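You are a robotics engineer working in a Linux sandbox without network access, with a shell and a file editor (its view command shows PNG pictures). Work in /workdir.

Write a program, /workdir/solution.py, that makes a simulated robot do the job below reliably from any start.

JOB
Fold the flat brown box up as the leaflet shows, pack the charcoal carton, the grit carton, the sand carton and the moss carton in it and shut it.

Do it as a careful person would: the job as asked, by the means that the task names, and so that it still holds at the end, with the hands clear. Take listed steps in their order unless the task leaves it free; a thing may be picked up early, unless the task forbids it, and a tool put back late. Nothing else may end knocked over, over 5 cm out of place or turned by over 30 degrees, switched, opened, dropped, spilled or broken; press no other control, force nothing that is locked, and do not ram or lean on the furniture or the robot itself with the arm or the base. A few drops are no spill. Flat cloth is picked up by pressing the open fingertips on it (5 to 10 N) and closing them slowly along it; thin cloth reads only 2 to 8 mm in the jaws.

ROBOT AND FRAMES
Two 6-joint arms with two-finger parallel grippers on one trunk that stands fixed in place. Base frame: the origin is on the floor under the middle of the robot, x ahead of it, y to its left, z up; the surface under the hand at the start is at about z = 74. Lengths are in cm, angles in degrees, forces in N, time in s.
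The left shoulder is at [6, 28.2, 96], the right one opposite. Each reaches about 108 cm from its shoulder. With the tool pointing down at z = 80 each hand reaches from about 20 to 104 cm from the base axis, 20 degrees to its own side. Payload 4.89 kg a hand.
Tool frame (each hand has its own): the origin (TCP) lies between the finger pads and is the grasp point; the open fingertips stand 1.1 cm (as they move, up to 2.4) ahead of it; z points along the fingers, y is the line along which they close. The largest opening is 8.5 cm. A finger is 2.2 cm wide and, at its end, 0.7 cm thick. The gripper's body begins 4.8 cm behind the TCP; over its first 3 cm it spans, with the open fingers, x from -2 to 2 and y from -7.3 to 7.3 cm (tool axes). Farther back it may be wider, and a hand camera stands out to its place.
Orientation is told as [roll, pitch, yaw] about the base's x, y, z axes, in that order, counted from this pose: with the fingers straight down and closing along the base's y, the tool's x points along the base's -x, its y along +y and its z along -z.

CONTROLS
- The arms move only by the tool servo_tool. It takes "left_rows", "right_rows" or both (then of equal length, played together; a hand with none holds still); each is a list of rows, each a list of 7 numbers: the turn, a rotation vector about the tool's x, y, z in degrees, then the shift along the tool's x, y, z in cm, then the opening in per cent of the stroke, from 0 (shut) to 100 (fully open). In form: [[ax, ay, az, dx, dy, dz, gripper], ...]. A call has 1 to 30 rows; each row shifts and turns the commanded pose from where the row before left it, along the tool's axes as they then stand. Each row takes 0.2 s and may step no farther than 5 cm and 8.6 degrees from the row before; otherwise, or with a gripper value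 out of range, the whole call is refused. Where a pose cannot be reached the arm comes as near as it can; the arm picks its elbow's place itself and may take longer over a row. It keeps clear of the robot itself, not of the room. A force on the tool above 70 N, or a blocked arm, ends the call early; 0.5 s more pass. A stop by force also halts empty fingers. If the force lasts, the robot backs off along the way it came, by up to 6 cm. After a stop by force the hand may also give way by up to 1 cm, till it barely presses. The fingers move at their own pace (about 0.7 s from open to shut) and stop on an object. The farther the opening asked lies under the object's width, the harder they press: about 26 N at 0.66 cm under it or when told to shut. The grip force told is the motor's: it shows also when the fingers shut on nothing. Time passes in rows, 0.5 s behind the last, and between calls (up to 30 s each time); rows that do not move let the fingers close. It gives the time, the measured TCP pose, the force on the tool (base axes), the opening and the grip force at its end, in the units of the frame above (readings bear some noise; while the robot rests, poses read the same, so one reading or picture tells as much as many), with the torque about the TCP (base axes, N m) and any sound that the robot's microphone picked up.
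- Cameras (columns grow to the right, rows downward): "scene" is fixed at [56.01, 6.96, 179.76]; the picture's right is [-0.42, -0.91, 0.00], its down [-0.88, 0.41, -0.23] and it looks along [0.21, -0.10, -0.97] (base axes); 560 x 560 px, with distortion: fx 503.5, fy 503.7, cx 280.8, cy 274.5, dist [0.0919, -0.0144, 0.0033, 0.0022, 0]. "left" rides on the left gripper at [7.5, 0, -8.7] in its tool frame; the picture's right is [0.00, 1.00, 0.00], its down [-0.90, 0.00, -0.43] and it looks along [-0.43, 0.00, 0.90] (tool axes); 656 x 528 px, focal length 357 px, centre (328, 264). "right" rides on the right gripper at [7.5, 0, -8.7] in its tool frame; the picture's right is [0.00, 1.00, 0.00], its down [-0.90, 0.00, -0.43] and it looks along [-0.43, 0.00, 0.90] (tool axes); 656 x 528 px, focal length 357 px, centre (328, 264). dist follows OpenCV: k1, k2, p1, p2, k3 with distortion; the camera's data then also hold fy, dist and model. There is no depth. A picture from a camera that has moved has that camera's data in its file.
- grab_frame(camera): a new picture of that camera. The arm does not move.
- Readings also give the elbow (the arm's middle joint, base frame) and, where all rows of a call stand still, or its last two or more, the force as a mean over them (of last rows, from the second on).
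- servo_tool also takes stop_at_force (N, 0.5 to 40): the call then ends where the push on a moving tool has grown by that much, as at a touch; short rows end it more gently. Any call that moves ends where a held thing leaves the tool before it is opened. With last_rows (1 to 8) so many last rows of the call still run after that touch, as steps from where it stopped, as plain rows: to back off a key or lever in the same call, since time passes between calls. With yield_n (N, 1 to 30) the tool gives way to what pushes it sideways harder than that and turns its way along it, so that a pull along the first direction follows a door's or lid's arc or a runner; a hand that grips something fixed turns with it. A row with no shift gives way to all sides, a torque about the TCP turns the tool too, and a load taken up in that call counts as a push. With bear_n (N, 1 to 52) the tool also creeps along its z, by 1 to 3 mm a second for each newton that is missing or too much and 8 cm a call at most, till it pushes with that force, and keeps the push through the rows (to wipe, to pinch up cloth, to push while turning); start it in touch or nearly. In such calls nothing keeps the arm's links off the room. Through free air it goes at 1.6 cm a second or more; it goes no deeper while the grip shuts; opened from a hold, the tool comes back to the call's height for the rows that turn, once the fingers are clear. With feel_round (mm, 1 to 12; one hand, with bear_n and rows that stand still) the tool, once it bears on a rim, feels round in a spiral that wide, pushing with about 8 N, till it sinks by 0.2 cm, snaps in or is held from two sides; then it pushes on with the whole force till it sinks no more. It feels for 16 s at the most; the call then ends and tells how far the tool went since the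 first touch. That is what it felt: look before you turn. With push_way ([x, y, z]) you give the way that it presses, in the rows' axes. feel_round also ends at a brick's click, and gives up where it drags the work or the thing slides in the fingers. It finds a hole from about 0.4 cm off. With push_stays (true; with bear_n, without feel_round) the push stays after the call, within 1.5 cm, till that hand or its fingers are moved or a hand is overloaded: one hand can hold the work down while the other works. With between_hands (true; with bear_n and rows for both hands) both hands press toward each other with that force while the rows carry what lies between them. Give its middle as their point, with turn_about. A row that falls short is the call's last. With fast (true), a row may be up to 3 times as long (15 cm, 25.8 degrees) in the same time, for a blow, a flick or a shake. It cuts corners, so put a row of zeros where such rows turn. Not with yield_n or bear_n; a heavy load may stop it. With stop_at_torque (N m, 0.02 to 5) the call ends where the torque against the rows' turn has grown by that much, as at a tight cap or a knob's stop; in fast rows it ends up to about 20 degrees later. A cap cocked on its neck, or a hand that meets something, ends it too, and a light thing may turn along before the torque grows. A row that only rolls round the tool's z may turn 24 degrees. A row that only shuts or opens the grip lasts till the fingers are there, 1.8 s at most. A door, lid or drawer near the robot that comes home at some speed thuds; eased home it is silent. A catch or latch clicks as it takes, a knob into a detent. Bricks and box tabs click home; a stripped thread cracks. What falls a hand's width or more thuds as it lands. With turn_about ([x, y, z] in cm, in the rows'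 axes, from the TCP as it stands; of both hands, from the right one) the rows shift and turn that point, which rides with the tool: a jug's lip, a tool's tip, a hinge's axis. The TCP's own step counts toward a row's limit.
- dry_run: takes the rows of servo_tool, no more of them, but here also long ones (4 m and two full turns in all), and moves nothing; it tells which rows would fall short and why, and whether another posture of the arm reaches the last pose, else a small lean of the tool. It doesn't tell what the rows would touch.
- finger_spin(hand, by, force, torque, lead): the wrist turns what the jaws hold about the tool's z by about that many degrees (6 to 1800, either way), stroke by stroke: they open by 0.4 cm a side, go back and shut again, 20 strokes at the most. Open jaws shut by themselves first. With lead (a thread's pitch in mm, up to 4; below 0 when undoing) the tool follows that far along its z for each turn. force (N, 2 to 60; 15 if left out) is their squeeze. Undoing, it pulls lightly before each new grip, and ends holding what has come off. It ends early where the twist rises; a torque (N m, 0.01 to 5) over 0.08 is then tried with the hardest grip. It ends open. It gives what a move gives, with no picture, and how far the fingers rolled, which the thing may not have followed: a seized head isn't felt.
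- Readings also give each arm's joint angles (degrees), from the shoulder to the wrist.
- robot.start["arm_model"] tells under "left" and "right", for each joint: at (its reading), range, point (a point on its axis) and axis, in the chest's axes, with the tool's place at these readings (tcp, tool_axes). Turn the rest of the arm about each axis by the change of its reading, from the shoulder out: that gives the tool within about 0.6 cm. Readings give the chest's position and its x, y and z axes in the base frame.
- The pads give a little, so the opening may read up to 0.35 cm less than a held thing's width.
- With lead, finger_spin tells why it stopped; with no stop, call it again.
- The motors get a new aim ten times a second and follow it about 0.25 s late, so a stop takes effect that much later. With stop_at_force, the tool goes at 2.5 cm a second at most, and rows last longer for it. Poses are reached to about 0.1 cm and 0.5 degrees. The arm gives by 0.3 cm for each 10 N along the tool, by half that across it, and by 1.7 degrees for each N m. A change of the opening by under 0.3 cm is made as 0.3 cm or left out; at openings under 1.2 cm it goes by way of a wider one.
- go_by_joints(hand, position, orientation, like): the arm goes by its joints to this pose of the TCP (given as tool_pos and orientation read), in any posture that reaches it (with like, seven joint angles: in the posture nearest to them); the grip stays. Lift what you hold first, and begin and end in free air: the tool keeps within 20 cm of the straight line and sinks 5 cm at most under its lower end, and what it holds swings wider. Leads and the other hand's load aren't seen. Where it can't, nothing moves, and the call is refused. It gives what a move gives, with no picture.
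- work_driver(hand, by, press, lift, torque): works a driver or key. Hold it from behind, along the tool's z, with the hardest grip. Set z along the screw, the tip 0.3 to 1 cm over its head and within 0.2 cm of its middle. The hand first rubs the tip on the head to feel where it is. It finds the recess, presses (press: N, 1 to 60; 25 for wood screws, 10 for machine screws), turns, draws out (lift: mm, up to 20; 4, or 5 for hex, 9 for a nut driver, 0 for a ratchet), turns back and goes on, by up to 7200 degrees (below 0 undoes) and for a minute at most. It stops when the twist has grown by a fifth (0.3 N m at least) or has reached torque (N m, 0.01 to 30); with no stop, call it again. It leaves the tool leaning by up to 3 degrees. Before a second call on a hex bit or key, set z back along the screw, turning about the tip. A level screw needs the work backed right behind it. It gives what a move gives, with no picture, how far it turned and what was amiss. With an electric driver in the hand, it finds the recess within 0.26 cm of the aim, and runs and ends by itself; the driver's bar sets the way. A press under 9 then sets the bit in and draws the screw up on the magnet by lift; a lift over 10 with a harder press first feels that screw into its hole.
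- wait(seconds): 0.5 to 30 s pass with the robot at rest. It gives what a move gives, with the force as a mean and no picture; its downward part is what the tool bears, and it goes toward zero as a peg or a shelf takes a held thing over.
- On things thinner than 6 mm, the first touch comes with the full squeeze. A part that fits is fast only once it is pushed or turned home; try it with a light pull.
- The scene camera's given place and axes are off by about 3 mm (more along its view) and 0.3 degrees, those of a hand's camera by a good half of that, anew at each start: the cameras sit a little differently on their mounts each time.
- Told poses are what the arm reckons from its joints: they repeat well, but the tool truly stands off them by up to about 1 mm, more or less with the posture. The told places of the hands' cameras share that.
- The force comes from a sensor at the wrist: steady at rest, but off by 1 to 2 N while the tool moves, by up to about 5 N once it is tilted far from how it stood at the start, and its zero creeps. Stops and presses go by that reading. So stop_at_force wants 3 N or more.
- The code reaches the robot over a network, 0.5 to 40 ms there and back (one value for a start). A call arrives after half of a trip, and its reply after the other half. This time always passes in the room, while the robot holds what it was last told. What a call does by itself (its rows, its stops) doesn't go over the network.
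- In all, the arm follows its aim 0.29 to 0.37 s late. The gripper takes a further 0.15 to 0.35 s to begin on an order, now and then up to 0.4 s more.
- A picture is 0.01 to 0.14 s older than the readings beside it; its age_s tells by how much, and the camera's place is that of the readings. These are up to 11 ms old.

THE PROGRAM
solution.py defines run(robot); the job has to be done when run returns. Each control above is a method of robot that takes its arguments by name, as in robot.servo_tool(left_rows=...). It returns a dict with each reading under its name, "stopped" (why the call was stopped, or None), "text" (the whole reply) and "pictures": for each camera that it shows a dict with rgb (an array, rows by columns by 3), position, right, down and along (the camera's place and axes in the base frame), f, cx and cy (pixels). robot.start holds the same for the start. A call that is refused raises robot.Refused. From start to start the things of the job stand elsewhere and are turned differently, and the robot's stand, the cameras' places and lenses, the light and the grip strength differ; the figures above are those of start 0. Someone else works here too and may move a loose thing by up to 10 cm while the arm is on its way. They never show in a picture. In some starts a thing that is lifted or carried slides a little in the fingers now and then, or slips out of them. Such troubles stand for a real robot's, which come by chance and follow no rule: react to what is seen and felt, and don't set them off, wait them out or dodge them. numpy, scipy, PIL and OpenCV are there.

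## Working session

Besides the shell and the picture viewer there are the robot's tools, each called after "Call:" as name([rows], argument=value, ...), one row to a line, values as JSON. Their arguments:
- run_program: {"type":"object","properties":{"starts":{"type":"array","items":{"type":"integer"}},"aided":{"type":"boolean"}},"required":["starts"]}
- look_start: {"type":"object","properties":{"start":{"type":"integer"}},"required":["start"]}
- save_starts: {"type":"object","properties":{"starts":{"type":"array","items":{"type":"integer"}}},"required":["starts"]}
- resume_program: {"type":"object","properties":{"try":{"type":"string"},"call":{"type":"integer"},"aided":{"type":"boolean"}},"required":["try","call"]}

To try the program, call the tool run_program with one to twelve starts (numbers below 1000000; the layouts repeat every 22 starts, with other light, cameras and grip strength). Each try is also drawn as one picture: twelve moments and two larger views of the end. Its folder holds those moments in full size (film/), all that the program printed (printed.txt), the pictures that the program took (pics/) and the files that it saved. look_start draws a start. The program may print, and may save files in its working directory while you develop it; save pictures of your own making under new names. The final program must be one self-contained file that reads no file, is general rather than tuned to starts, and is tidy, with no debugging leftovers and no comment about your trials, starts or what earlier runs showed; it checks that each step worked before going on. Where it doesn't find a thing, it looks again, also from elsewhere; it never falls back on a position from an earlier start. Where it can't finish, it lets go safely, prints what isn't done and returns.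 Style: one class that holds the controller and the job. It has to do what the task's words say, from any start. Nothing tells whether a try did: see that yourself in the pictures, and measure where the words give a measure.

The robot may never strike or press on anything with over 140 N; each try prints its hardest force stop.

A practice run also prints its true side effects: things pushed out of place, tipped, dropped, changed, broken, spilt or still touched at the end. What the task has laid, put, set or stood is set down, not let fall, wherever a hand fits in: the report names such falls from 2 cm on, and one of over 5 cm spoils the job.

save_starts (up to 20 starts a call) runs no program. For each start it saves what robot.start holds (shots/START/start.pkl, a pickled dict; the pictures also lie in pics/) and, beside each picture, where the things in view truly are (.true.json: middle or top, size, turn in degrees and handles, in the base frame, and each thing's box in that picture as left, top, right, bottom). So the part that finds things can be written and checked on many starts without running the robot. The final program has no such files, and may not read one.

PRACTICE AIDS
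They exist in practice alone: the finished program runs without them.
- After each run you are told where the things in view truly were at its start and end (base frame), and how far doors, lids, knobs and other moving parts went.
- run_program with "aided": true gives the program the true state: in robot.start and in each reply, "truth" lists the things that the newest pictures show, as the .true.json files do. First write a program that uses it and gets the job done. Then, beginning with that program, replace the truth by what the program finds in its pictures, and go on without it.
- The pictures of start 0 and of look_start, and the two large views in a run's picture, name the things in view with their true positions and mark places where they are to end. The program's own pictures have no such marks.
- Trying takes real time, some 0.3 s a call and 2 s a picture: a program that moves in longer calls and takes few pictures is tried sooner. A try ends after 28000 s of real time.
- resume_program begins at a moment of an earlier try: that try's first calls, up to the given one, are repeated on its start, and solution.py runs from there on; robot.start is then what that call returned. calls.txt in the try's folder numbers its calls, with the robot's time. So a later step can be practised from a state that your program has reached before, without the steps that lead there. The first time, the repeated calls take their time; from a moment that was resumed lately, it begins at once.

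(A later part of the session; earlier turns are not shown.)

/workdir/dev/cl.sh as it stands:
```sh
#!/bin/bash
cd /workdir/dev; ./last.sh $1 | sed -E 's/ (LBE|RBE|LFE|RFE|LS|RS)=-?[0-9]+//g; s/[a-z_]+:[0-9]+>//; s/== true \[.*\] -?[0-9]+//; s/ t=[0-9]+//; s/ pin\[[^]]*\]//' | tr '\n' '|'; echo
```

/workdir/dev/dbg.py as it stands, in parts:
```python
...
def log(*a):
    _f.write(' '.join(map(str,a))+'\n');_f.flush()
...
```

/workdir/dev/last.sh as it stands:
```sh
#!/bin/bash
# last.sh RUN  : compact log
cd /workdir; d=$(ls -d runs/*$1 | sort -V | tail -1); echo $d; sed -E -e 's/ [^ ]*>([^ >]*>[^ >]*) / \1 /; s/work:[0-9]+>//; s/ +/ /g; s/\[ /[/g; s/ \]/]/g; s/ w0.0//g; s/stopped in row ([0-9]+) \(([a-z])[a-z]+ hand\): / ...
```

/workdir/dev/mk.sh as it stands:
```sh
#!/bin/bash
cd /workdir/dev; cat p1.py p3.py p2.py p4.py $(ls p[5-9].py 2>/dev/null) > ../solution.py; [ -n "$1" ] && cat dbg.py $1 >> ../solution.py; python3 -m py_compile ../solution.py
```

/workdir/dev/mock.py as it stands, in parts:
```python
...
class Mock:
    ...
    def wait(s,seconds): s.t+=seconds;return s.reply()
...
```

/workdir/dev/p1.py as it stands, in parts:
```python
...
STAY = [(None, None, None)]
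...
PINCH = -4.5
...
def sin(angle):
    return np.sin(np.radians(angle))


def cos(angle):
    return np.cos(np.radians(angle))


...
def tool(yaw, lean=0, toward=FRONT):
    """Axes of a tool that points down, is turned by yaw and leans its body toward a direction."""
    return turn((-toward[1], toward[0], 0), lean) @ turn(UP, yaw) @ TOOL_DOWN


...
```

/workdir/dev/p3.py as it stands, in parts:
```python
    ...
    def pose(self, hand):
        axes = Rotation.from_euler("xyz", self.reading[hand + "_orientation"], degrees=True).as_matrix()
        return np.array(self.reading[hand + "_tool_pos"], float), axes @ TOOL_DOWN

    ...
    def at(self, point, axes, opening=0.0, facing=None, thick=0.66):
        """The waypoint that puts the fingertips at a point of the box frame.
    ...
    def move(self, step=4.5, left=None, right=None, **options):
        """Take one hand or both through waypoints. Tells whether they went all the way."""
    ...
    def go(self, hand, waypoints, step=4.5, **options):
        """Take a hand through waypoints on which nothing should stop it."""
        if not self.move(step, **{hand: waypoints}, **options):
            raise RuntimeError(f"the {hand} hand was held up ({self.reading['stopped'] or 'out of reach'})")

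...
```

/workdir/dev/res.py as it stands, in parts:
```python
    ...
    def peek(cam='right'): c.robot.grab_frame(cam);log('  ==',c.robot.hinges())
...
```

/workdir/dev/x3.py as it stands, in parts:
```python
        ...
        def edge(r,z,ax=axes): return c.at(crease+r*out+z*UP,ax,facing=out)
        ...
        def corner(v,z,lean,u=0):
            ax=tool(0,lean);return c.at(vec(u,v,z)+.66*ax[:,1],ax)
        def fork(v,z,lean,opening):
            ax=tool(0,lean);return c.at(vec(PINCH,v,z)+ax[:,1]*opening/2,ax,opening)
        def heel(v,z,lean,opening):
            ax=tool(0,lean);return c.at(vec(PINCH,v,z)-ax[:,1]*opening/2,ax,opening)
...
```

Call:
resume_program(try="056_start0", call=61, aided=true)

```text
start 0: the program ran to its end; ended at 180 s after 37 calls; force stops 0; side effects: kit box is still touched; kit box inner is still touched; picture: runs/059_start0/film.png
truly, at the start (base frame, cm): flat brown box middle [81.8, -15.7, 74.2], turned -174.0 degrees; charcoal carton middle [79.8, 17.4, 75.0], turned 56.0 degrees; flat brown box inside top [81.8, -15.8, 74.3], turned -174.0 degrees; grit carton middle [97.6, 10.4, 75.0], turned -100.0 degrees; sand carton middle [80.7, 7.9, 75.0], turned 39.0 degrees; moss carton middle [68.8, 11.4, 75.0], turned 173.0 degrees; corner post middle [81.8, 36.5, 81.9], turned -90.0 degrees; finial middle [68.2, 33.4, 75.4], turned -90.0 degrees; finial middle [72.8, 33.4, 75.4], turned -90.0 degrees; finial middle [68.2, 38.0, 75.4], turned -90.0 degrees; finial middle [72.8, 38.0, 75.4], turned -90.0 degrees; flat brown box right back ear middle [71.7, -28.0, 74.2], turned to -0.0 degrees (shut 90.0, open 0.0); corner post middle [86.4, 36.5, 81.9], turned -90.0 degrees; flat brown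 box right side middle [70.5, -16.8, 74.2], turned to -0.0 degrees (shut 90.0, open 0.0); flat brown box right lid wing middle [73.8, -39.1, 74.1], turned to -0.0 degrees (shut 90.0, open 0.0); corner post middle [91.0, 36.5, 81.9], turned -90.0 degrees
truly, at the end (base frame, cm): flat brown box middle [70.2, -18.9, 74.1], turned -178.0 degrees; charcoal carton middle [79.8, 17.4, 75.0], turned 56.0 degrees; flat brown box inside top [70.2, -19.1, 74.3], turned -178.0 degrees; grit carton middle [97.6, 10.4, 75.0], turned -100.0 degrees; sand carton middle [80.7, 7.9, 75.0], turned 39.0 degrees; moss carton middle [68.8, 11.4, 75.0], turned 173.0 degrees; flat brown box right front ear middle [64.2, -10.7, 76.8], turned to 89.5 degrees (shut 90.0, open 0.0); flat brown box inner wall middle [69.9, -11.8, 77.2], turned to 78.0 degrees (shut 90.0, open 0.0); flat brown box front wall middle [69.9, -10.1, 76.8], turned to 88.2 degrees (shut 90.0, open 0.0); flat brown box wall top middle [69.9, -10.4, 79.5], turned to 79.5 degrees (shut 90.0, open 0.0); flat brown box left back ear middle [76.1, -27.0, 76.8], turned to 89.3 degrees (shut 90.0, open 0.0); flat brown box right back ear middle [64.7, -27.4, 76.8], turned to 89.1 degrees (shut 90.0, open 0.0); flat brown box back wall middle [70.5, -30.2, 74.2], turned to 0.3 degrees (shut 90.0, open 0.0); flat brown box right side middle [61.5, -19.2, 76.8], turned to 90.3 degrees (shut 90.0, open 0.0); flat brown box left side middle [78.8, -18.6, 76.8], turned to 90.3 degrees (shut 90.0, open 0.0); flat brown box left front ear middle [75.6, -10.4, 76.8], turned to 89.5 degrees (shut 90.0, open 0.0)
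truly, parts that move: flat brown box right back ear turns from 90 (shut) to 0 (open) degrees: -0 at the start, -0 to 89.2 on the way, 89.1 at the end; flat brown box right side turns from 90 (shut) to 0 (open) degrees: -0 at the start, -0 to 90.3 on the way, 90.3 at the end; flat brown box right lid wing turns from 90 (shut) to 0 (open) degrees: -0 at the start, -0 to -0 on the way, -0 at the end; flat brown box left back ear turns from 90 (shut) to 0 (open) degrees: 89.4 at the start, 89.3 to 89.4 on the way, 89.3 at the end; flat brown box back wall turns from 90 (shut) to 0 (open) degrees: 0.2 at the start, 0.2 to 0.3 on the way, 0.3 at the end; flat brown box left side turns from 90 (shut) to 0 (open) degrees: 83.6 at the start, 83.6 to 90.3 on the way, 90.3 at the end; flat brown box left front ear turns from 90 (shut) to 0 (open) degrees: 90.7 at the start, 89.5 to 98.1 on the way, 89.5 at the end; flat brown box right front ear turns from 90 (shut) to 0 (open) degrees: 89.4 at the start, 89.4 to 98.1 on the way, 89.5 at the end
```

```bash
cd /workdir/dev && ./cl.sh start0
```

```text
runs/059_start0|1 l [0.06 21.15 0.02] F[-1.8 1.4 6.4] |2 l [0.08 20.18 0.] F[-2.3 4.7 5.3] |3 l [0.1 20.11 0.03] F[-2. 11.7 6.7] |radius 10.299227735884193 -0.20000724988721857|4 l [0.13 16.69 5.28] F[-1. 6. 6.2] |5 l [-4.44 21.66 0.51] F[1.1 1.2 1.] |6 l [-4.4 15.73 1.78] F[-0.7 6.9 2.4] |  FW=4 IW=10 WT=54|8 l [-4.42 11.06 6.43] F[1.2 3.1 1.3] |  FW=62 IW=5 WT=38|10 l [-4.41 9.86 6.72] F[2.1 2.7 1.9] |  FW=72 IW=4 WT=37|12 l [-4.46 8.92 6.76] F[1.3 3.2 3.7] |  FW=81 IW=4 WT=37|14 l [-4.41 8.1 6.68] F[-0. 2.6 3.2] |  FW=88 IW=4 WT=37|16 l [-4.4 6.41 7.5] F[1.1 2.7 1.8] w4.68 |  FW=91 IW=7 WT=45|18 l [-4.4 6.52 6.27] F[1.9 2.5 3.8] w4.56 |  FW=91 IW=12 WT=59|20 l [-4.41 6.39 5.22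] F[-0.2 1.1 4.9] w4.56 |  FW=91 IW=15 WT=72|22 l [-4.39 6.43 4.33] F[-0.2 0.2 4.6] w4.36 |  IW=13 WT=87|24 l [-4.38 6.66 3.77] F[-0.3 0.8 5.2] w4.08 |  IW=15 WT=98|26 l [-4.39 6.92 3.] F[0.7 -1.4 4.6] w3.64 |  IW=32 WT=98|28 l [-4.36 7.21 2.27] F[1.3 -1.6 4.5] w3.08 |  IW=48 WT=98|30 l [-4.4 7.45 1.66] F[1.2 -4. 6.1] w2.52 |  IW=60 WT=98|32 l [-4.41 7.5 1.63] F[-2.9 -6.9 10.1] w2.28 |  FW=89 IW=66 WT=95|34 l [-4.37 7.72 1.66] F[0.1 -12.6 11.3] w1.96 |  FW=89 IW=80 WT=85|36 l [-4.35 7.71 1.72] F[1.5 -1.2 0.8] w3.04 |  FW=88 IW=78 WT=80|
```

```bash
cd /workdir/dev && cat ../runs/059_start0/calls.txt | sed -n '1,3p;26,30p'; wc -l ../runs/059_start0/calls.txt; cat > head3.txt <<'E'
c.go(hand,[edge(radius*cos(a),depth+radius*sin(a)) for a in range(2,21,2)]+[edge(radius-d,depth+z) for d,z in ((1.2,4.3),(1.8,5.0),(2.25,5.15),(2.7,5.2),(3.2,5.3))],step=.5)
c.go(hand,[edge(12,5),corner(21,1.0,30,PINCH),corner(21,.85,30,PINCH)]+[corner(v,z,30,PINCH) for v,z in ((19,.9),(17.5,1.3),(16,1.7),(15,2))],step=.8)
c.go(hand,[corner(8.65+6.7*cos(a),.3+6.7*sin(a),30,PINCH) for a in range(25,101,5)],step=.6)
c.go(hand,[heel(8.4,6.5,24,o) for o in np.linspace(.5,4.8,9)],step=.5)
E
(cat head1.txt head2.txt head3.txt; cat <<'E'
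c.move(.5,left=[heel(*s) for s in ((8.6,5.4,20,4.8),(8.6,4.3,18,4.8))]+[fork(*s) for s in ((4.1,4.8,16,4.6),(4.4,3.9,12,4.3),(4.9,3,8,3.9),(5.6,2.2,4,3.2))]);peek()
for s in ((6.3,1.7,0,2.5),(6.8,1.8,0,2.0),(7.3,1.9,0,1.5),(7.8,1.9,0,1.0),(8.3,1.8,0,0),(7.7,1.6,0,1.25),(8.3,1.4,0,0),(7,1.6,0,2.6)):
    c.move(.4,left=[fork(*s)]*3);peek()
c.robot.wait(seconds=20);peek()
E
) | python3 res.py 056_start0 61
```

```text
1 2.4 s servo_tool
2 2.5 s grab_frame
3 2.5 s grab_frame
26 43.0 s servo_tool
27 49.6 s servo_tool
28 52.9 s servo_tool
29 55.3 s servo_tool
30 58.5 s servo_tool
98 ../runs/059_start0/calls.txt
056_start0 [ 69.99 -18.76   1.68] {'near side': 90, 'far side': 90, 'near back ear': 90, 'far back ear': 90, 'near front ear': 90, 'far front ear': 90} floor from the back
```

Call:
resume_program(try="056_start0", call=61, aided=true)

```text
start 0: the program ran to its end; ended at 199 s after 27 calls; force stops 0; side effects: kit box is still touched; kit box inner is still touched; picture: runs/060_start0/film.png
truly, at the start (base frame, cm): flat brown box middle [81.8, -15.7, 74.2], turned -174.0 degrees; charcoal carton middle [79.8, 17.4, 75.0], turned 56.0 degrees; flat brown box inside top [81.8, -15.8, 74.3], turned -174.0 degrees; grit carton middle [97.6, 10.4, 75.0], turned -100.0 degrees; sand carton middle [80.7, 7.9, 75.0], turned 39.0 degrees; moss carton middle [68.8, 11.4, 75.0], turned 173.0 degrees; corner post middle [81.8, 36.5, 81.9], turned -90.0 degrees; finial middle [68.2, 33.4, 75.4], turned -90.0 degrees; finial middle [72.8, 33.4, 75.4], turned -90.0 degrees; finial middle [68.2, 38.0, 75.4], turned -90.0 degrees; finial middle [72.8, 38.0, 75.4], turned -90.0 degrees; flat brown box right back ear middle [71.7, -28.0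, 74.2], turned to -0.0 degrees (shut 90.0, open 0.0); corner post middle [86.4, 36.5, 81.9], turned -90.0 degrees; flat brown box right side middle [70.5, -16.8, 74.2], turned to -0.0 degrees (shut 90.0, open 0.0); flat brown box right lid wing middle [73.8, -39.1, 74.1], turned to -0.0 degrees (shut 90.0, open 0.0); corner post middle [91.0, 36.5, 81.9], turned -90.0 degrees
truly, at the end (base frame, cm): flat brown box middle [70.2, -18.8, 74.1], turned -178.0 degrees; charcoal carton middle [79.8, 17.4, 75.0], turned 56.0 degrees; flat brown box inside top [70.2, -19.0, 74.3], turned -178.0 degrees; grit carton middle [97.6, 10.4, 75.0], turned -100.0 degrees; sand carton middle [80.7, 7.9, 75.0], turned 39.0 degrees; moss carton middle [68.8, 11.4, 75.0], turned 173.0 degrees; flat brown box right front ear middle [64.2, -10.7, 76.8], turned to 89.6 degrees (shut 90.0, open 0.0); flat brown box front wall middle [69.9, -10.1, 76.8], turned to 88.9 degrees (shut 90.0, open 0.0); flat brown box inner wall middle [69.9, -11.3, 77.1], turned to 90.9 degrees (shut 90.0, open 0.0); flat brown box wall top middle [69.9, -10.4, 79.5], turned to 77.5 degrees (shut 90.0, open 0.0); flat brown box left back ear middle [76.1, -27.0, 76.8], turned to 89.3 degrees (shut 90.0, open 0.0); flat brown box right back ear middle [64.7, -27.4, 76.8], turned to 89.1 degrees (shut 90.0, open 0.0); flat brown box back wall middle [70.5, -30.2, 74.2], turned to 0.4 degrees (shut 90.0, open 0.0); flat brown box right side middle [61.5, -19.1, 76.8], turned to 90.6 degrees (shut 90.0, open 0.0); flat brown box left side middle [78.8, -18.6, 76.8], turned to 90.5 degrees (shut 90.0, open 0.0); flat brown box left front ear middle [75.6, -10.3, 76.8], turned to 89.6 degrees (shut 90.0, open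 0.0)
truly, parts that move: flat brown box right back ear turns from 90 (shut) to 0 (open) degrees: -0 at the start, -0 to 89.2 on the way, 89.1 at the end; flat brown box right side turns from 90 (shut) to 0 (open) degrees: -0 at the start, -0 to 90.6 on the way, 90.6 at the end; flat brown box right lid wing turns from 90 (shut) to 0 (open) degrees: -0 at the start, -0 to -0 on the way, -0 at the end; flat brown box left back ear turns from 90 (shut) to 0 (open) degrees: 89.4 at the start, 89.3 to 89.4 on the way, 89.3 at the end; flat brown box back wall turns from 90 (shut) to 0 (open) degrees: 0.2 at the start, 0.2 to 0.4 on the way, 0.4 at the end; flat brown box left side turns from 90 (shut) to 0 (open) degrees: 83.6 at the start, 83.6 to 90.6 on the way, 90.5 at the end; flat brown box left front ear turns from 90 (shut) to 0 (open) degrees: 90.7 at the start, 89.6 to 94.7 on the way, 89.6 at the end; flat brown box right front ear turns from 90 (shut) to 0 (open) degrees: 89.4 at the start, 89.4 to 95 on the way, 89.6 at the end
```

```bash
cd /workdir/dev && ./cl.sh start0
```

```text
runs/060_start0|1 l [0.06 21.15 0.02] F[-1.8 1.4 6.4] |2 l [0.08 20.18 0.] F[-2.3 4.7 5.3] |3 l [0.1 20.11 0.03] F[-2. 11.7 6.7] |radius 10.299227735884193 -0.20000724988721857|4 l [0.13 16.69 5.28] F[-1. 6. 6.2] |5 l [-4.4 15.74 1.79] F[-2. 6.9 2.1] |6 l [-4.4 8.05 6.7] F[0.3 2.2 4.3] |7 l [-4.39 6.29 7.48] F[0.5 3.1 2.1] w4.92 |8 l [-4.43 6.96 2.27] F[0.1 -0.4 3.] w3.2 STOP14l the held thing left the tool; the commanded pose is now the measured one|  IW=44 WT=98|10 l [-4.52 7.44 1.82] F[1.5 -3.5 4.6] w2.4 |  IW=60 WT=98|12 l [-4.52 7.55 1.85] F[2.8 -8.2 1.8] w2.2 |  FW=89 IW=64 WT=96|14 l [-4.48 7.69 1.88] F[1.1 -11. 0.4] w2.04 |  FW=89 IW=75 WT=89|16 l [-4.48 7.87 1.95] F[2.1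 -12.4 2.4] w1.76 |  FW=89 IW=87 WT=81|18 l [-4.48 7.91 1.95] F[4.1 -11.6 1.7] w1.68 |  FW=89 IW=90 WT=79|20 l [-4.48 7.94 1.96] F[3. -11.1 7.6] w1.64 |  FW=89 IW=91 WT=78|22 l [-4.48 7.99 1.96] F[-0.8 -6. 12.] w1.52 |  FW=89 IW=96 WT=75|24 l [-4.51 8.38 1.58] F[0.5 0.2 0.3] w2.6 |  FW=89 IW=96 WT=75|  FW=89 IW=91 WT=78|
```

```bash
cd /workdir/dev && sed -i '$d' head3.txt; (cat head1.txt head2.txt head3.txt; cat <<'E'
def rolled(a,d=4.5,lift=0):
    w=min(a-10,97);v=8.65-.7*sin(w)-d*sin(a)+.15*cos(a);z=5.45+.7*cos(w)+d*cos(a)+.15*sin(a)
    lean=np.interp(a,(50,90,155),(24,18,0))
    return fork(v,z+lift,lean,(8.75-v)/cos(lean))
c.go(hand,[heel(8.6,6.8,24,o) for o in np.linspace(.5,4.3,8)],step=.5)
c.move(.6,left=[rolled(a) for a in range(55,101,5)]);peek()
c.move(.6,left=[rolled(a) for a in range(105,141,5)]);peek()
c.move(.6,left=[rolled(a) for a in (145,150,155,158)]);peek()
for s in ((6.9,1.4,0,1.9),(7.5,1.4,0,1.3),(8.3,1.4,0,0),(8.3,1.0,0,0),(7.7,1.,0,1.25),(7,1.6,0,2.6)):
    c.move(.4,left=[fork(*s)]*3);peek()
c.robot.wait(seconds=20);peek()
E
) | python3 res.py 056_start0 61
```

```text
056_start0 [ 69.99 -18.76   1.68] {'near side': 90, 'far side': 90, 'near back ear': 90, 'far back ear': 90, 'near front ear': 90, 'far front ear': 90} floor from the back
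```

Call:
resume_program(try="056_start0", call=61, aided=true)

```text
start 0: the program ran to its end; ended at 200 s after 27 calls; force stops 0; side effects: kit box is still touched; picture: runs/061_start0/film.png
truly, at the start (base frame, cm): flat brown box middle [81.8, -15.7, 74.2], turned -174.0 degrees; charcoal carton middle [79.8, 17.4, 75.0], turned 56.0 degrees; flat brown box inside top [81.8, -15.8, 74.3], turned -174.0 degrees; grit carton middle [97.6, 10.4, 75.0], turned -100.0 degrees; sand carton middle [80.7, 7.9, 75.0], turned 39.0 degrees; moss carton middle [68.8, 11.4, 75.0], turned 173.0 degrees; corner post middle [81.8, 36.5, 81.9], turned -90.0 degrees; finial middle [68.2, 33.4, 75.4], turned -90.0 degrees; finial middle [72.8, 33.4, 75.4], turned -90.0 degrees; finial middle [68.2, 38.0, 75.4], turned -90.0 degrees; finial middle [72.8, 38.0, 75.4], turned -90.0 degrees; flat brown box right back ear middle [71.7, -28.0, 74.2], turned to -0.0 degrees (shut 90.0, open 0.0); corner post middle [86.4, 36.5, 81.9], turned -90.0 degrees; flat brown box right side middle [70.5, -16.8, 74.2], turned to -0.0 degrees (shut 90.0, open 0.0); flat brown box right lid wing middle [73.8, -39.1, 74.1], turned to -0.0 degrees (shut 90.0, open 0.0); corner post middle [91.0, 36.5, 81.9], turned -90.0 degrees
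truly, at the end (base frame, cm): flat brown box middle [70.2, -18.9, 74.1], turned -178.0 degrees; charcoal carton middle [79.8, 17.4, 75.0], turned 56.0 degrees; flat brown box inside top [70.2, -19.0, 74.3], turned -178.0 degrees; grit carton middle [97.6, 10.4, 75.0], turned -100.0 degrees; sand carton middle [80.7, 7.9, 75.0], turned 39.0 degrees; moss carton middle [68.8, 11.4, 75.0], turned 173.0 degrees; flat brown box right front ear middle [64.2, -10.7, 76.8], turned to 89.6 degrees (shut 90.0, open 0.0); flat brown box inner wall middle [69.9, -10.9, 77.0], turned to 99.9 degrees (shut 90.0, open 0.0); flat brown box front wall middle [69.9, -10.2, 76.8], turned to 89.6 degrees (shut 90.0, open 0.0); flat brown box wall top middle [69.9, -10.5, 79.5], turned to 79.2 degrees (shut 90.0, open 0.0); flat brown box left back ear middle [76.1, -27.0, 76.8], turned to 89.3 degrees (shut 90.0, open 0.0); flat brown box right back ear middle [64.7, -27.4, 76.8], turned to 89.1 degrees (shut 90.0, open 0.0); flat brown box back wall middle [70.5, -30.2, 74.2], turned to 0.3 degrees (shut 90.0, open 0.0); flat brown box right side middle [61.5, -19.1, 76.8], turned to 90.2 degrees (shut 90.0, open 0.0); flat brown box left side middle [78.8, -18.6, 76.8], turned to 90.2 degrees (shut 90.0, open 0.0); flat brown box left front ear middle [75.6, -10.4, 76.8], turned to 89.6 degrees (shut 90.0, open 0.0)
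truly, parts that move: flat brown box right back ear turns from 90 (shut) to 0 (open) degrees: -0 at the start, -0 to 89.2 on the way, 89.1 at the end; flat brown box right side turns from 90 (shut) to 0 (open) degrees: -0 at the start, -0 to 90.2 on the way, 90.2 at the end; flat brown box right lid wing turns from 90 (shut) to 0 (open) degrees: -0 at the start, -0 to -0 on the way, -0 at the end; flat brown box left back ear turns from 90 (shut) to 0 (open) degrees: 89.4 at the start, 89.3 to 89.4 on the way, 89.3 at the end; flat brown box back wall turns from 90 (shut) to 0 (open) degrees: 0.2 at the start, 0.2 to 0.3 on the way, 0.3 at the end; flat brown box left side turns from 90 (shut) to 0 (open) degrees: 83.6 at the start, 83.6 to 90.2 on the way, 90.2 at the end; flat brown box left front ear turns from 90 (shut) to 0 (open) degrees: 90.7 at the start, 89.6 to 95.7 on the way, 89.6 at the end; flat brown box right front ear turns from 90 (shut) to 0 (open) degrees: 89.4 at the start, 89.4 to 95.4 on the way, 89.6 at the end
```

```bash
cd /workdir/dev && ./cl.sh start0
```

```text
runs/061_start0|1 l [0.06 21.15 0.02] F[-1.8 1.4 6.4] |2 l [0.08 20.18 0.] F[-2.3 4.7 5.3] |3 l [0.1 20.11 0.03] F[-2. 11.7 6.7] |radius 10.299227735884193 -0.20000724988721857|4 l [0.13 16.69 5.28] F[-1. 6. 6.2] |5 l [-4.4 15.74 1.79] F[-2. 6.9 2.1] |6 l [-4.4 8.05 6.7] F[0.3 2.2 4.3] |7 l [-4.39 6.69 7.64] F[0.5 2.9 2.2] w4.4 |8 l [-4.38 6.13 4.19] F[2.1 -0.1 3.4] w5.44 |  IW=12 WT=87|10 l [-4.43 6.84 1.89] F[1.3 -2. 3.3] w3.84 |  IW=43 WT=98|12 l [-4.44 7.41 1.27] F[-0.4 -2.5 3.2] w2.64 |  IW=61 WT=98|14 l [-4.43 7.51 1.31] F[1.5 -9.9 0.7] w2.32 |  FW=89 IW=69 WT=92|16 l [-4.4 7.88 1.39] F[2.3 -9.4 -0.1] w1.72 |  FW=89 IW=93 WT=77|18 l [-4.4 8.27 1.43] F[2.1 -4.7 1.2] w0.92 |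  IW=109 WT=71|20 l [-4.4 8.26 1.42] F[0. -3. 8.6] w0.92 |  IW=109 WT=71|22 l [-4.41 8.32 0.93] F[0.3 -1.5 -1.1] w1.28 |  IW=100 WT=79|24 l [-4.41 8.31 1.5] F[-0.2 0.6 -0.1] w2.6 |  IW=100 WT=79|  IW=100 WT=79|
```

```bash
cd /workdir/dev && (cat head2.txt; cat <<'E'
c.go(hand,[c.at((PINCH,8.3,7),tool(0),2.6),c.at((-2,8.05,7),tool(0)),c.at((0,8.05,6.3),tool(0))]+STAY*3,step=2);peek()
for z in (5.7,5.5,5.3,5.0,4.7):
    c.move(.4,left=[c.at((0,8.05,z),tool(0))]*2);peek()
c.move(left=[c.at((0,8.05,7),tool(0))]*2);peek()
c.robot.wait(seconds=20);peek()
c.move(.4,left=[c.at((0,8.05,4.7),tool(0))]*2);peek()
c.robot.wait(seconds=10);peek()
c.move(left=[c.at((0,8.05,7),tool(0))]*2);peek()
for i in range(3): c.robot.wait(seconds=30);peek()
E
) | python3 res.py 056_start0 61
```

```text
056_start0 [ 69.99 -18.76   1.68] {'near side': 90, 'far side': 90, 'near back ear': 90, 'far back ear': 90, 'near front ear': 90, 'far front ear': 90} floor from the back
```

Call:
resume_program(try="061_start0", call=86, aided=true)

```text
start 0: the program ran to its end; ended at 315 s after 28 calls; force stops 0; side effects: kit box is still touched; picture: runs/062_start0/film.png
truly, at the start (base frame, cm): flat brown box middle [81.8, -15.7, 74.2], turned -174.0 degrees; charcoal carton middle [79.8, 17.4, 75.0], turned 56.0 degrees; flat brown box inside top [81.8, -15.8, 74.3], turned -174.0 degrees; grit carton middle [97.6, 10.4, 75.0], turned -100.0 degrees; sand carton middle [80.7, 7.9, 75.0], turned 39.0 degrees; moss carton middle [68.8, 11.4, 75.0], turned 173.0 degrees; corner post middle [81.8, 36.5, 81.9], turned -90.0 degrees; finial middle [68.2, 33.4, 75.4], turned -90.0 degrees; finial middle [72.8, 33.4, 75.4], turned -90.0 degrees; finial middle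 [68.2, 38.0, 75.4], turned -90.0 degrees; finial middle [72.8, 38.0, 75.4], turned -90.0 degrees; flat brown box right back ear middle [71.7, -28.0, 74.2], turned to -0.0 degrees (shut 90.0, open 0.0); corner post middle [86.4, 36.5, 81.9], turned -90.0 degrees; flat brown box right side middle [70.5, -16.8, 74.2], turned to -0.0 degrees (shut 90.0, open 0.0); flat brown box right lid wing middle [73.8, -39.1, 74.1], turned to -0.0 degrees (shut 90.0, open 0.0); corner post middle [91.0, 36.5, 81.9], turned -90.0 degrees
truly, at the end (base frame, cm): flat brown box middle [70.2, -18.9, 74.1], turned -178.0 degrees; charcoal carton middle [79.8, 17.4, 75.0], turned 56.0 degrees; flat brown box inside top [70.3, -19.1, 74.3], turned -178.0 degrees; grit carton middle [97.6, 10.4, 75.0], turned -100.0 degrees; sand carton middle [80.7, 7.9, 75.0], turned 39.0 degrees; moss carton middle [68.8, 11.4, 75.0], turned 173.0 degrees; flat brown box wall top middle [70.0, -10.6, 79.5], turned to 85.9 degrees (shut 90.0, open 0.0); flat brown box inner wall middle [70.0, -11.0, 76.9], turned to 93.3 degrees (shut 90.0, open 0.0); flat brown box front wall middle [70.0, -10.2, 76.8], turned to 89.5 degrees (shut 90.0, open 0.0); flat brown box left back ear middle [76.2, -27.1, 76.8], turned to 89.2 degrees (shut 90.0, open 0.0); flat brown box right back ear middle [64.8, -27.5, 76.8], turned to 89.0 degrees (shut 90.0, open 0.0); flat brown box back wall middle [70.6, -30.2, 74.2], turned to 0.3 degrees (shut 90.0, open 0.0); flat brown box right front ear middle [64.3, -10.8, 76.8], turned to 89.6 degrees (shut 90.0, open 0.0); flat brown box left front ear middle [75.7, -10.4, 76.8], turned to 89.6 degrees (shut 90.0, open 0.0); flat brown box left side middle [78.9, -18.7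, 76.8], turned to 90.2 degrees (shut 90.0, open 0.0); flat brown box right side middle [61.6, -19.2, 76.8], turned to 90.1 degrees (shut 90.0, open 0.0)
truly, parts that move: flat brown box right back ear turns from 90 (shut) to 0 (open) degrees: -0 at the start, -0 to 89.2 on the way, 89 at the end; flat brown box right side turns from 90 (shut) to 0 (open) degrees: -0 at the start, -0 to 90.2 on the way, 90.1 at the end; flat brown box right lid wing turns from 90 (shut) to 0 (open) degrees: -0 at the start, -0 to -0 on the way, -0 at the end; flat brown box left back ear turns from 90 (shut) to 0 (open) degrees: 89.4 at the start, 89.2 to 89.4 on the way, 89.2 at the end; flat brown box back wall turns from 90 (shut) to 0 (open) degrees: 0.2 at the start, 0.2 to 0.3 on the way, 0.3 at the end; flat brown box left side turns from 90 (shut) to 0 (open) degrees: 83.6 at the start, 83.6 to 90.2 on the way, 90.2 at the end; flat brown box left front ear turns from 90 (shut) to 0 (open) degrees: 90.7 at the start, 89.6 to 95.7 on the way, 89.6 at the end; flat brown box right front ear turns from 90 (shut) to 0 (open) degrees: 89.4 at the start, 89.4 to 95.4 on the way, 89.6 at the end
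```

```bash
cd /workdir/dev && ./cl.sh start0
```

```text
runs/062_start0|1 l [0.04 8.1 6.32] F[-0.6 0.5 -0.1] |  IW=100 WT=79|3 l [0.02 8.1 5.74] F[-0.5 0.4 0.8] |  IW=99 WT=80|5 l [0.03 8.09 5.7] F[-1.9 1.3 4.7] heard: click, click|  IW=98 WT=81|7 l [0.03 8.09 5.7] F[-0.1 0.7 6.8] |  IW=98 WT=81|9 l [0.04 8.05 5.69] F[-1.3 0.7 11.9] |  IW=98 WT=81|11 l [0.03 7.99 5.62] F[-3.6 0. 17.3] |  IW=94 WT=85|13 l [-0. 8.12 7.03] F[0.6 0.1 -0.3] |  IW=94 WT=86|  IW=94 WT=86|17 l [-0.03 8.01 5.64] F[-5.8 1.9 17.] |  IW=93 WT=86|  IW=93 WT=86|21 l [0.02 8.07 7.] F[0.3 0.3 -0.1] |  IW=93 WT=86|  IW=93 WT=86|  IW=93 WT=86|  IW=93 WT=86|
```

```bash
cd /workdir/dev && (cat head2.txt; cat <<'E'
for s in ((7.1,1.4,0,1.7),(7.1,1.6,0,1.7),(7.1,1.8,0,1.7),(7.5,1.8,0,1.3),(7.5,2.0,0,1.3),(7.5,2.2,0,1.3),(8.3,2.0,0,0),(7.6,1.5,0,1.3),(7,1.6,0,2.6)):
    c.move(.4,left=[fork(*s)]*3);log(c.reading['left_grip_force']);peek()
c.go(hand,[c.at((PINCH,8.3,7),tool(0),2.6),c.at((-2,8.05,7),tool(0)),c.at((0,8.05,6.3),tool(0))]+STAY*3,step=2);peek()
for f in (10,20,30,40):
    c.move(left=STAY*6,bear_n=f);c.aim['left']=c.pose('left');peek()
c.move(left=[c.at((0,8.05,8),tool(0))]*2);peek()
E
) | python3 res.py 056_start0 61
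```

```text
056_start0 [ 69.99 -18.76   1.68] {'near side': 90, 'far side': 90, 'near back ear': 90, 'far back ear': 90, 'near front ear': 90, 'far front ear': 90} floor from the back
```

Call:
resume_program(try="061_start0", call=74, aided=true)

```text
start 0: the program ran to its end; ended at 195 s after 30 calls; force stops 0; side effects: kit box is still touched; picture: runs/063_start0/film.png
truly, at the start (base frame, cm): flat brown box middle [81.8, -15.7, 74.2], turned -174.0 degrees; charcoal carton middle [79.8, 17.4, 75.0], turned 56.0 degrees; flat brown box inside top [81.8, -15.8, 74.3], turned -174.0 degrees; grit carton middle [97.6, 10.4, 75.0], turned -100.0 degrees; sand carton middle [80.7, 7.9, 75.0], turned 39.0 degrees; moss carton middle [68.8, 11.4, 75.0], turned 173.0 degrees; corner post middle [81.8, 36.5, 81.9], turned -90.0 degrees; finial middle [68.2, 33.4, 75.4], turned -90.0 degrees; finial middle [72.8, 33.4, 75.4], turned -90.0 degrees; finial middle [68.2, 38.0, 75.4], turned -90.0 degrees; finial middle [72.8, 38.0, 75.4], turned -90.0 degrees; flat brown box right back ear middle [71.7, -28.0, 74.2], turned to -0.0 degrees (shut 90.0, open 0.0); corner post middle [86.4, 36.5, 81.9], turned -90.0 degrees; flat brown box right side middle [70.5, -16.8, 74.2], turned to -0.0 degrees (shut 90.0, open 0.0); flat brown box right lid wing middle [73.8, -39.1, 74.1], turned to -0.0 degrees (shut 90.0, open 0.0); corner post middle [91.0, 36.5, 81.9], turned -90.0 degrees
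truly, at the end (base frame, cm): flat brown box middle [70.2, -18.8, 74.1], turned -178.0 degrees; charcoal carton middle [79.8, 17.4, 75.0], turned 56.0 degrees; flat brown box inside top [70.2, -19.0, 74.3], turned -178.0 degrees; grit carton middle [97.6, 10.4, 75.0], turned -100.0 degrees; sand carton middle [80.7, 7.9, 75.0], turned 39.0 degrees; moss carton middle [68.8, 11.4, 75.0], turned 173.0 degrees; flat brown box wall top middle [70.0, -10.5, 79.4], turned to 93.8 degrees (shut 90.0, open 0.0); flat brown box front wall middle [69.9, -10.1, 76.8], turned to 89.5 degrees (shut 90.0, open 0.0); flat brown box inner wall middle [70.0, -10.9, 76.8], turned to 85.4 degrees (shut 90.0, open 0.0); flat brown box left back ear middle [76.1, -27.0, 76.8], turned to 89.3 degrees (shut 90.0, open 0.0); flat brown box right back ear middle [64.7, -27.3, 76.8], turned to 89.1 degrees (shut 90.0, open 0.0); flat brown box back wall middle [70.5, -30.1, 74.2], turned to 0.4 degrees (shut 90.0, open 0.0); flat brown box right front ear middle [64.3, -10.6, 76.8], turned to 89.6 degrees (shut 90.0, open 0.0); flat brown box left front ear middle [75.7, -10.3, 76.8], turned to 89.6 degrees (shut 90.0, open 0.0); flat brown box left side middle [78.8, -18.6, 76.8], turned to 90.2 degrees (shut 90.0, open 0.0); flat brown box right side middle [61.6, -19.1, 76.8], turned to 90.2 degrees (shut 90.0, open 0.0)
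truly, parts that move: flat brown box right back ear turns from 90 (shut) to 0 (open) degrees: -0 at the start, -0 to 89.2 on the way, 89.1 at the end; flat brown box right side turns from 90 (shut) to 0 (open) degrees: -0 at the start, -0 to 90.2 on the way, 90.2 at the end; flat brown box right lid wing turns from 90 (shut) to 0 (open) degrees: -0 at the start, -0 to -0 on the way, -0 at the end; flat brown box left back ear turns from 90 (shut) to 0 (open) degrees: 89.4 at the start, 89.3 to 89.4 on the way, 89.3 at the end; flat brown box back wall turns from 90 (shut) to 0 (open) degrees: 0.2 at the start, 0.2 to 0.4 on the way, 0.4 at the end; flat brown box left side turns from 90 (shut) to 0 (open) degrees: 83.6 at the start, 83.6 to 90.2 on the way, 90.2 at the end; flat brown box left front ear turns from 90 (shut) to 0 (open) degrees: 90.7 at the start, 89.6 to 95.7 on the way, 89.6 at the end; flat brown box right front ear turns from 90 (shut) to 0 (open) degrees: 89.4 at the start, 89.4 to 95.4 on the way, 89.6 at the end
```

```bash
cd /workdir/dev && ./cl.sh start0; grep -h -o 'grip_force[^,]*' ../runs/05[46]*/printed.txt | head -3
```

```text
runs/063_start0|1 l [-4.4 7.71 1.39] F[1.3 -9.3 0.4] w2.04 |11.5|  FW=89 IW=81 WT=84|3 l [-4.41 7.8 1.4] F[3.8 -8.4 -2.8] w1.88 |7.1|  FW=89 IW=86 WT=81|5 l [-4.43 7.82 1.43] F[3.7 -8.5 -4.6] w1.84 |5.9|  FW=89 IW=88 WT=80|7 l [-4.41 8.04 1.54] F[2.7 -7. -4.3] w1.48 |6.7|  FW=89 IW=100 WT=73|9 l [-4.43 8.06 1.57] F[2.1 -8.1 -6.5] w1.44 |5.6|  FW=89 IW=100 WT=72|11 l [-4.51 8.09 1.86] F[1. -7. -5.2] w1.36 |4.7|  FW=89 IW=101 WT=72|13 l [-4.49 8.31 1.88] F[0.7 -4.1 -0.8] w0.92 |16.4|  IW=109 WT=71|15 l [-4.44 8.3 1.44] F[0.1 -0.1 0.3] w1.36 |0.1|  IW=103 WT=76|17 l [-4.46 8.43 1.52] F[0.5 0.5 -0.1] w2.64 |0.0|  IW=102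 WT=77|19 l [0.01 8.06 6.16] F[0.2 0.3 -0.2] |  IW=102 WT=77|21 l [0.02 8.04 5.67] F[-3.7 0.7 10.1] heard: click, click|  IW=98 WT=81|23 l [0.03 8.01 5.59] F[-3.4 0.2 19.1] |  IW=91 WT=88|25 l [0.04 7.94 5.53] F[-6.6 0.7 29.9] |  IW=85 WT=94|27 l [0.04 7.93 5.52] F[-8.8 2.3 39.3] |  IW=85 WT=94|29 l [0.03 8.23 5.76] F[0.5 -0.4 -0.5] |  IW=85 WT=94|
```

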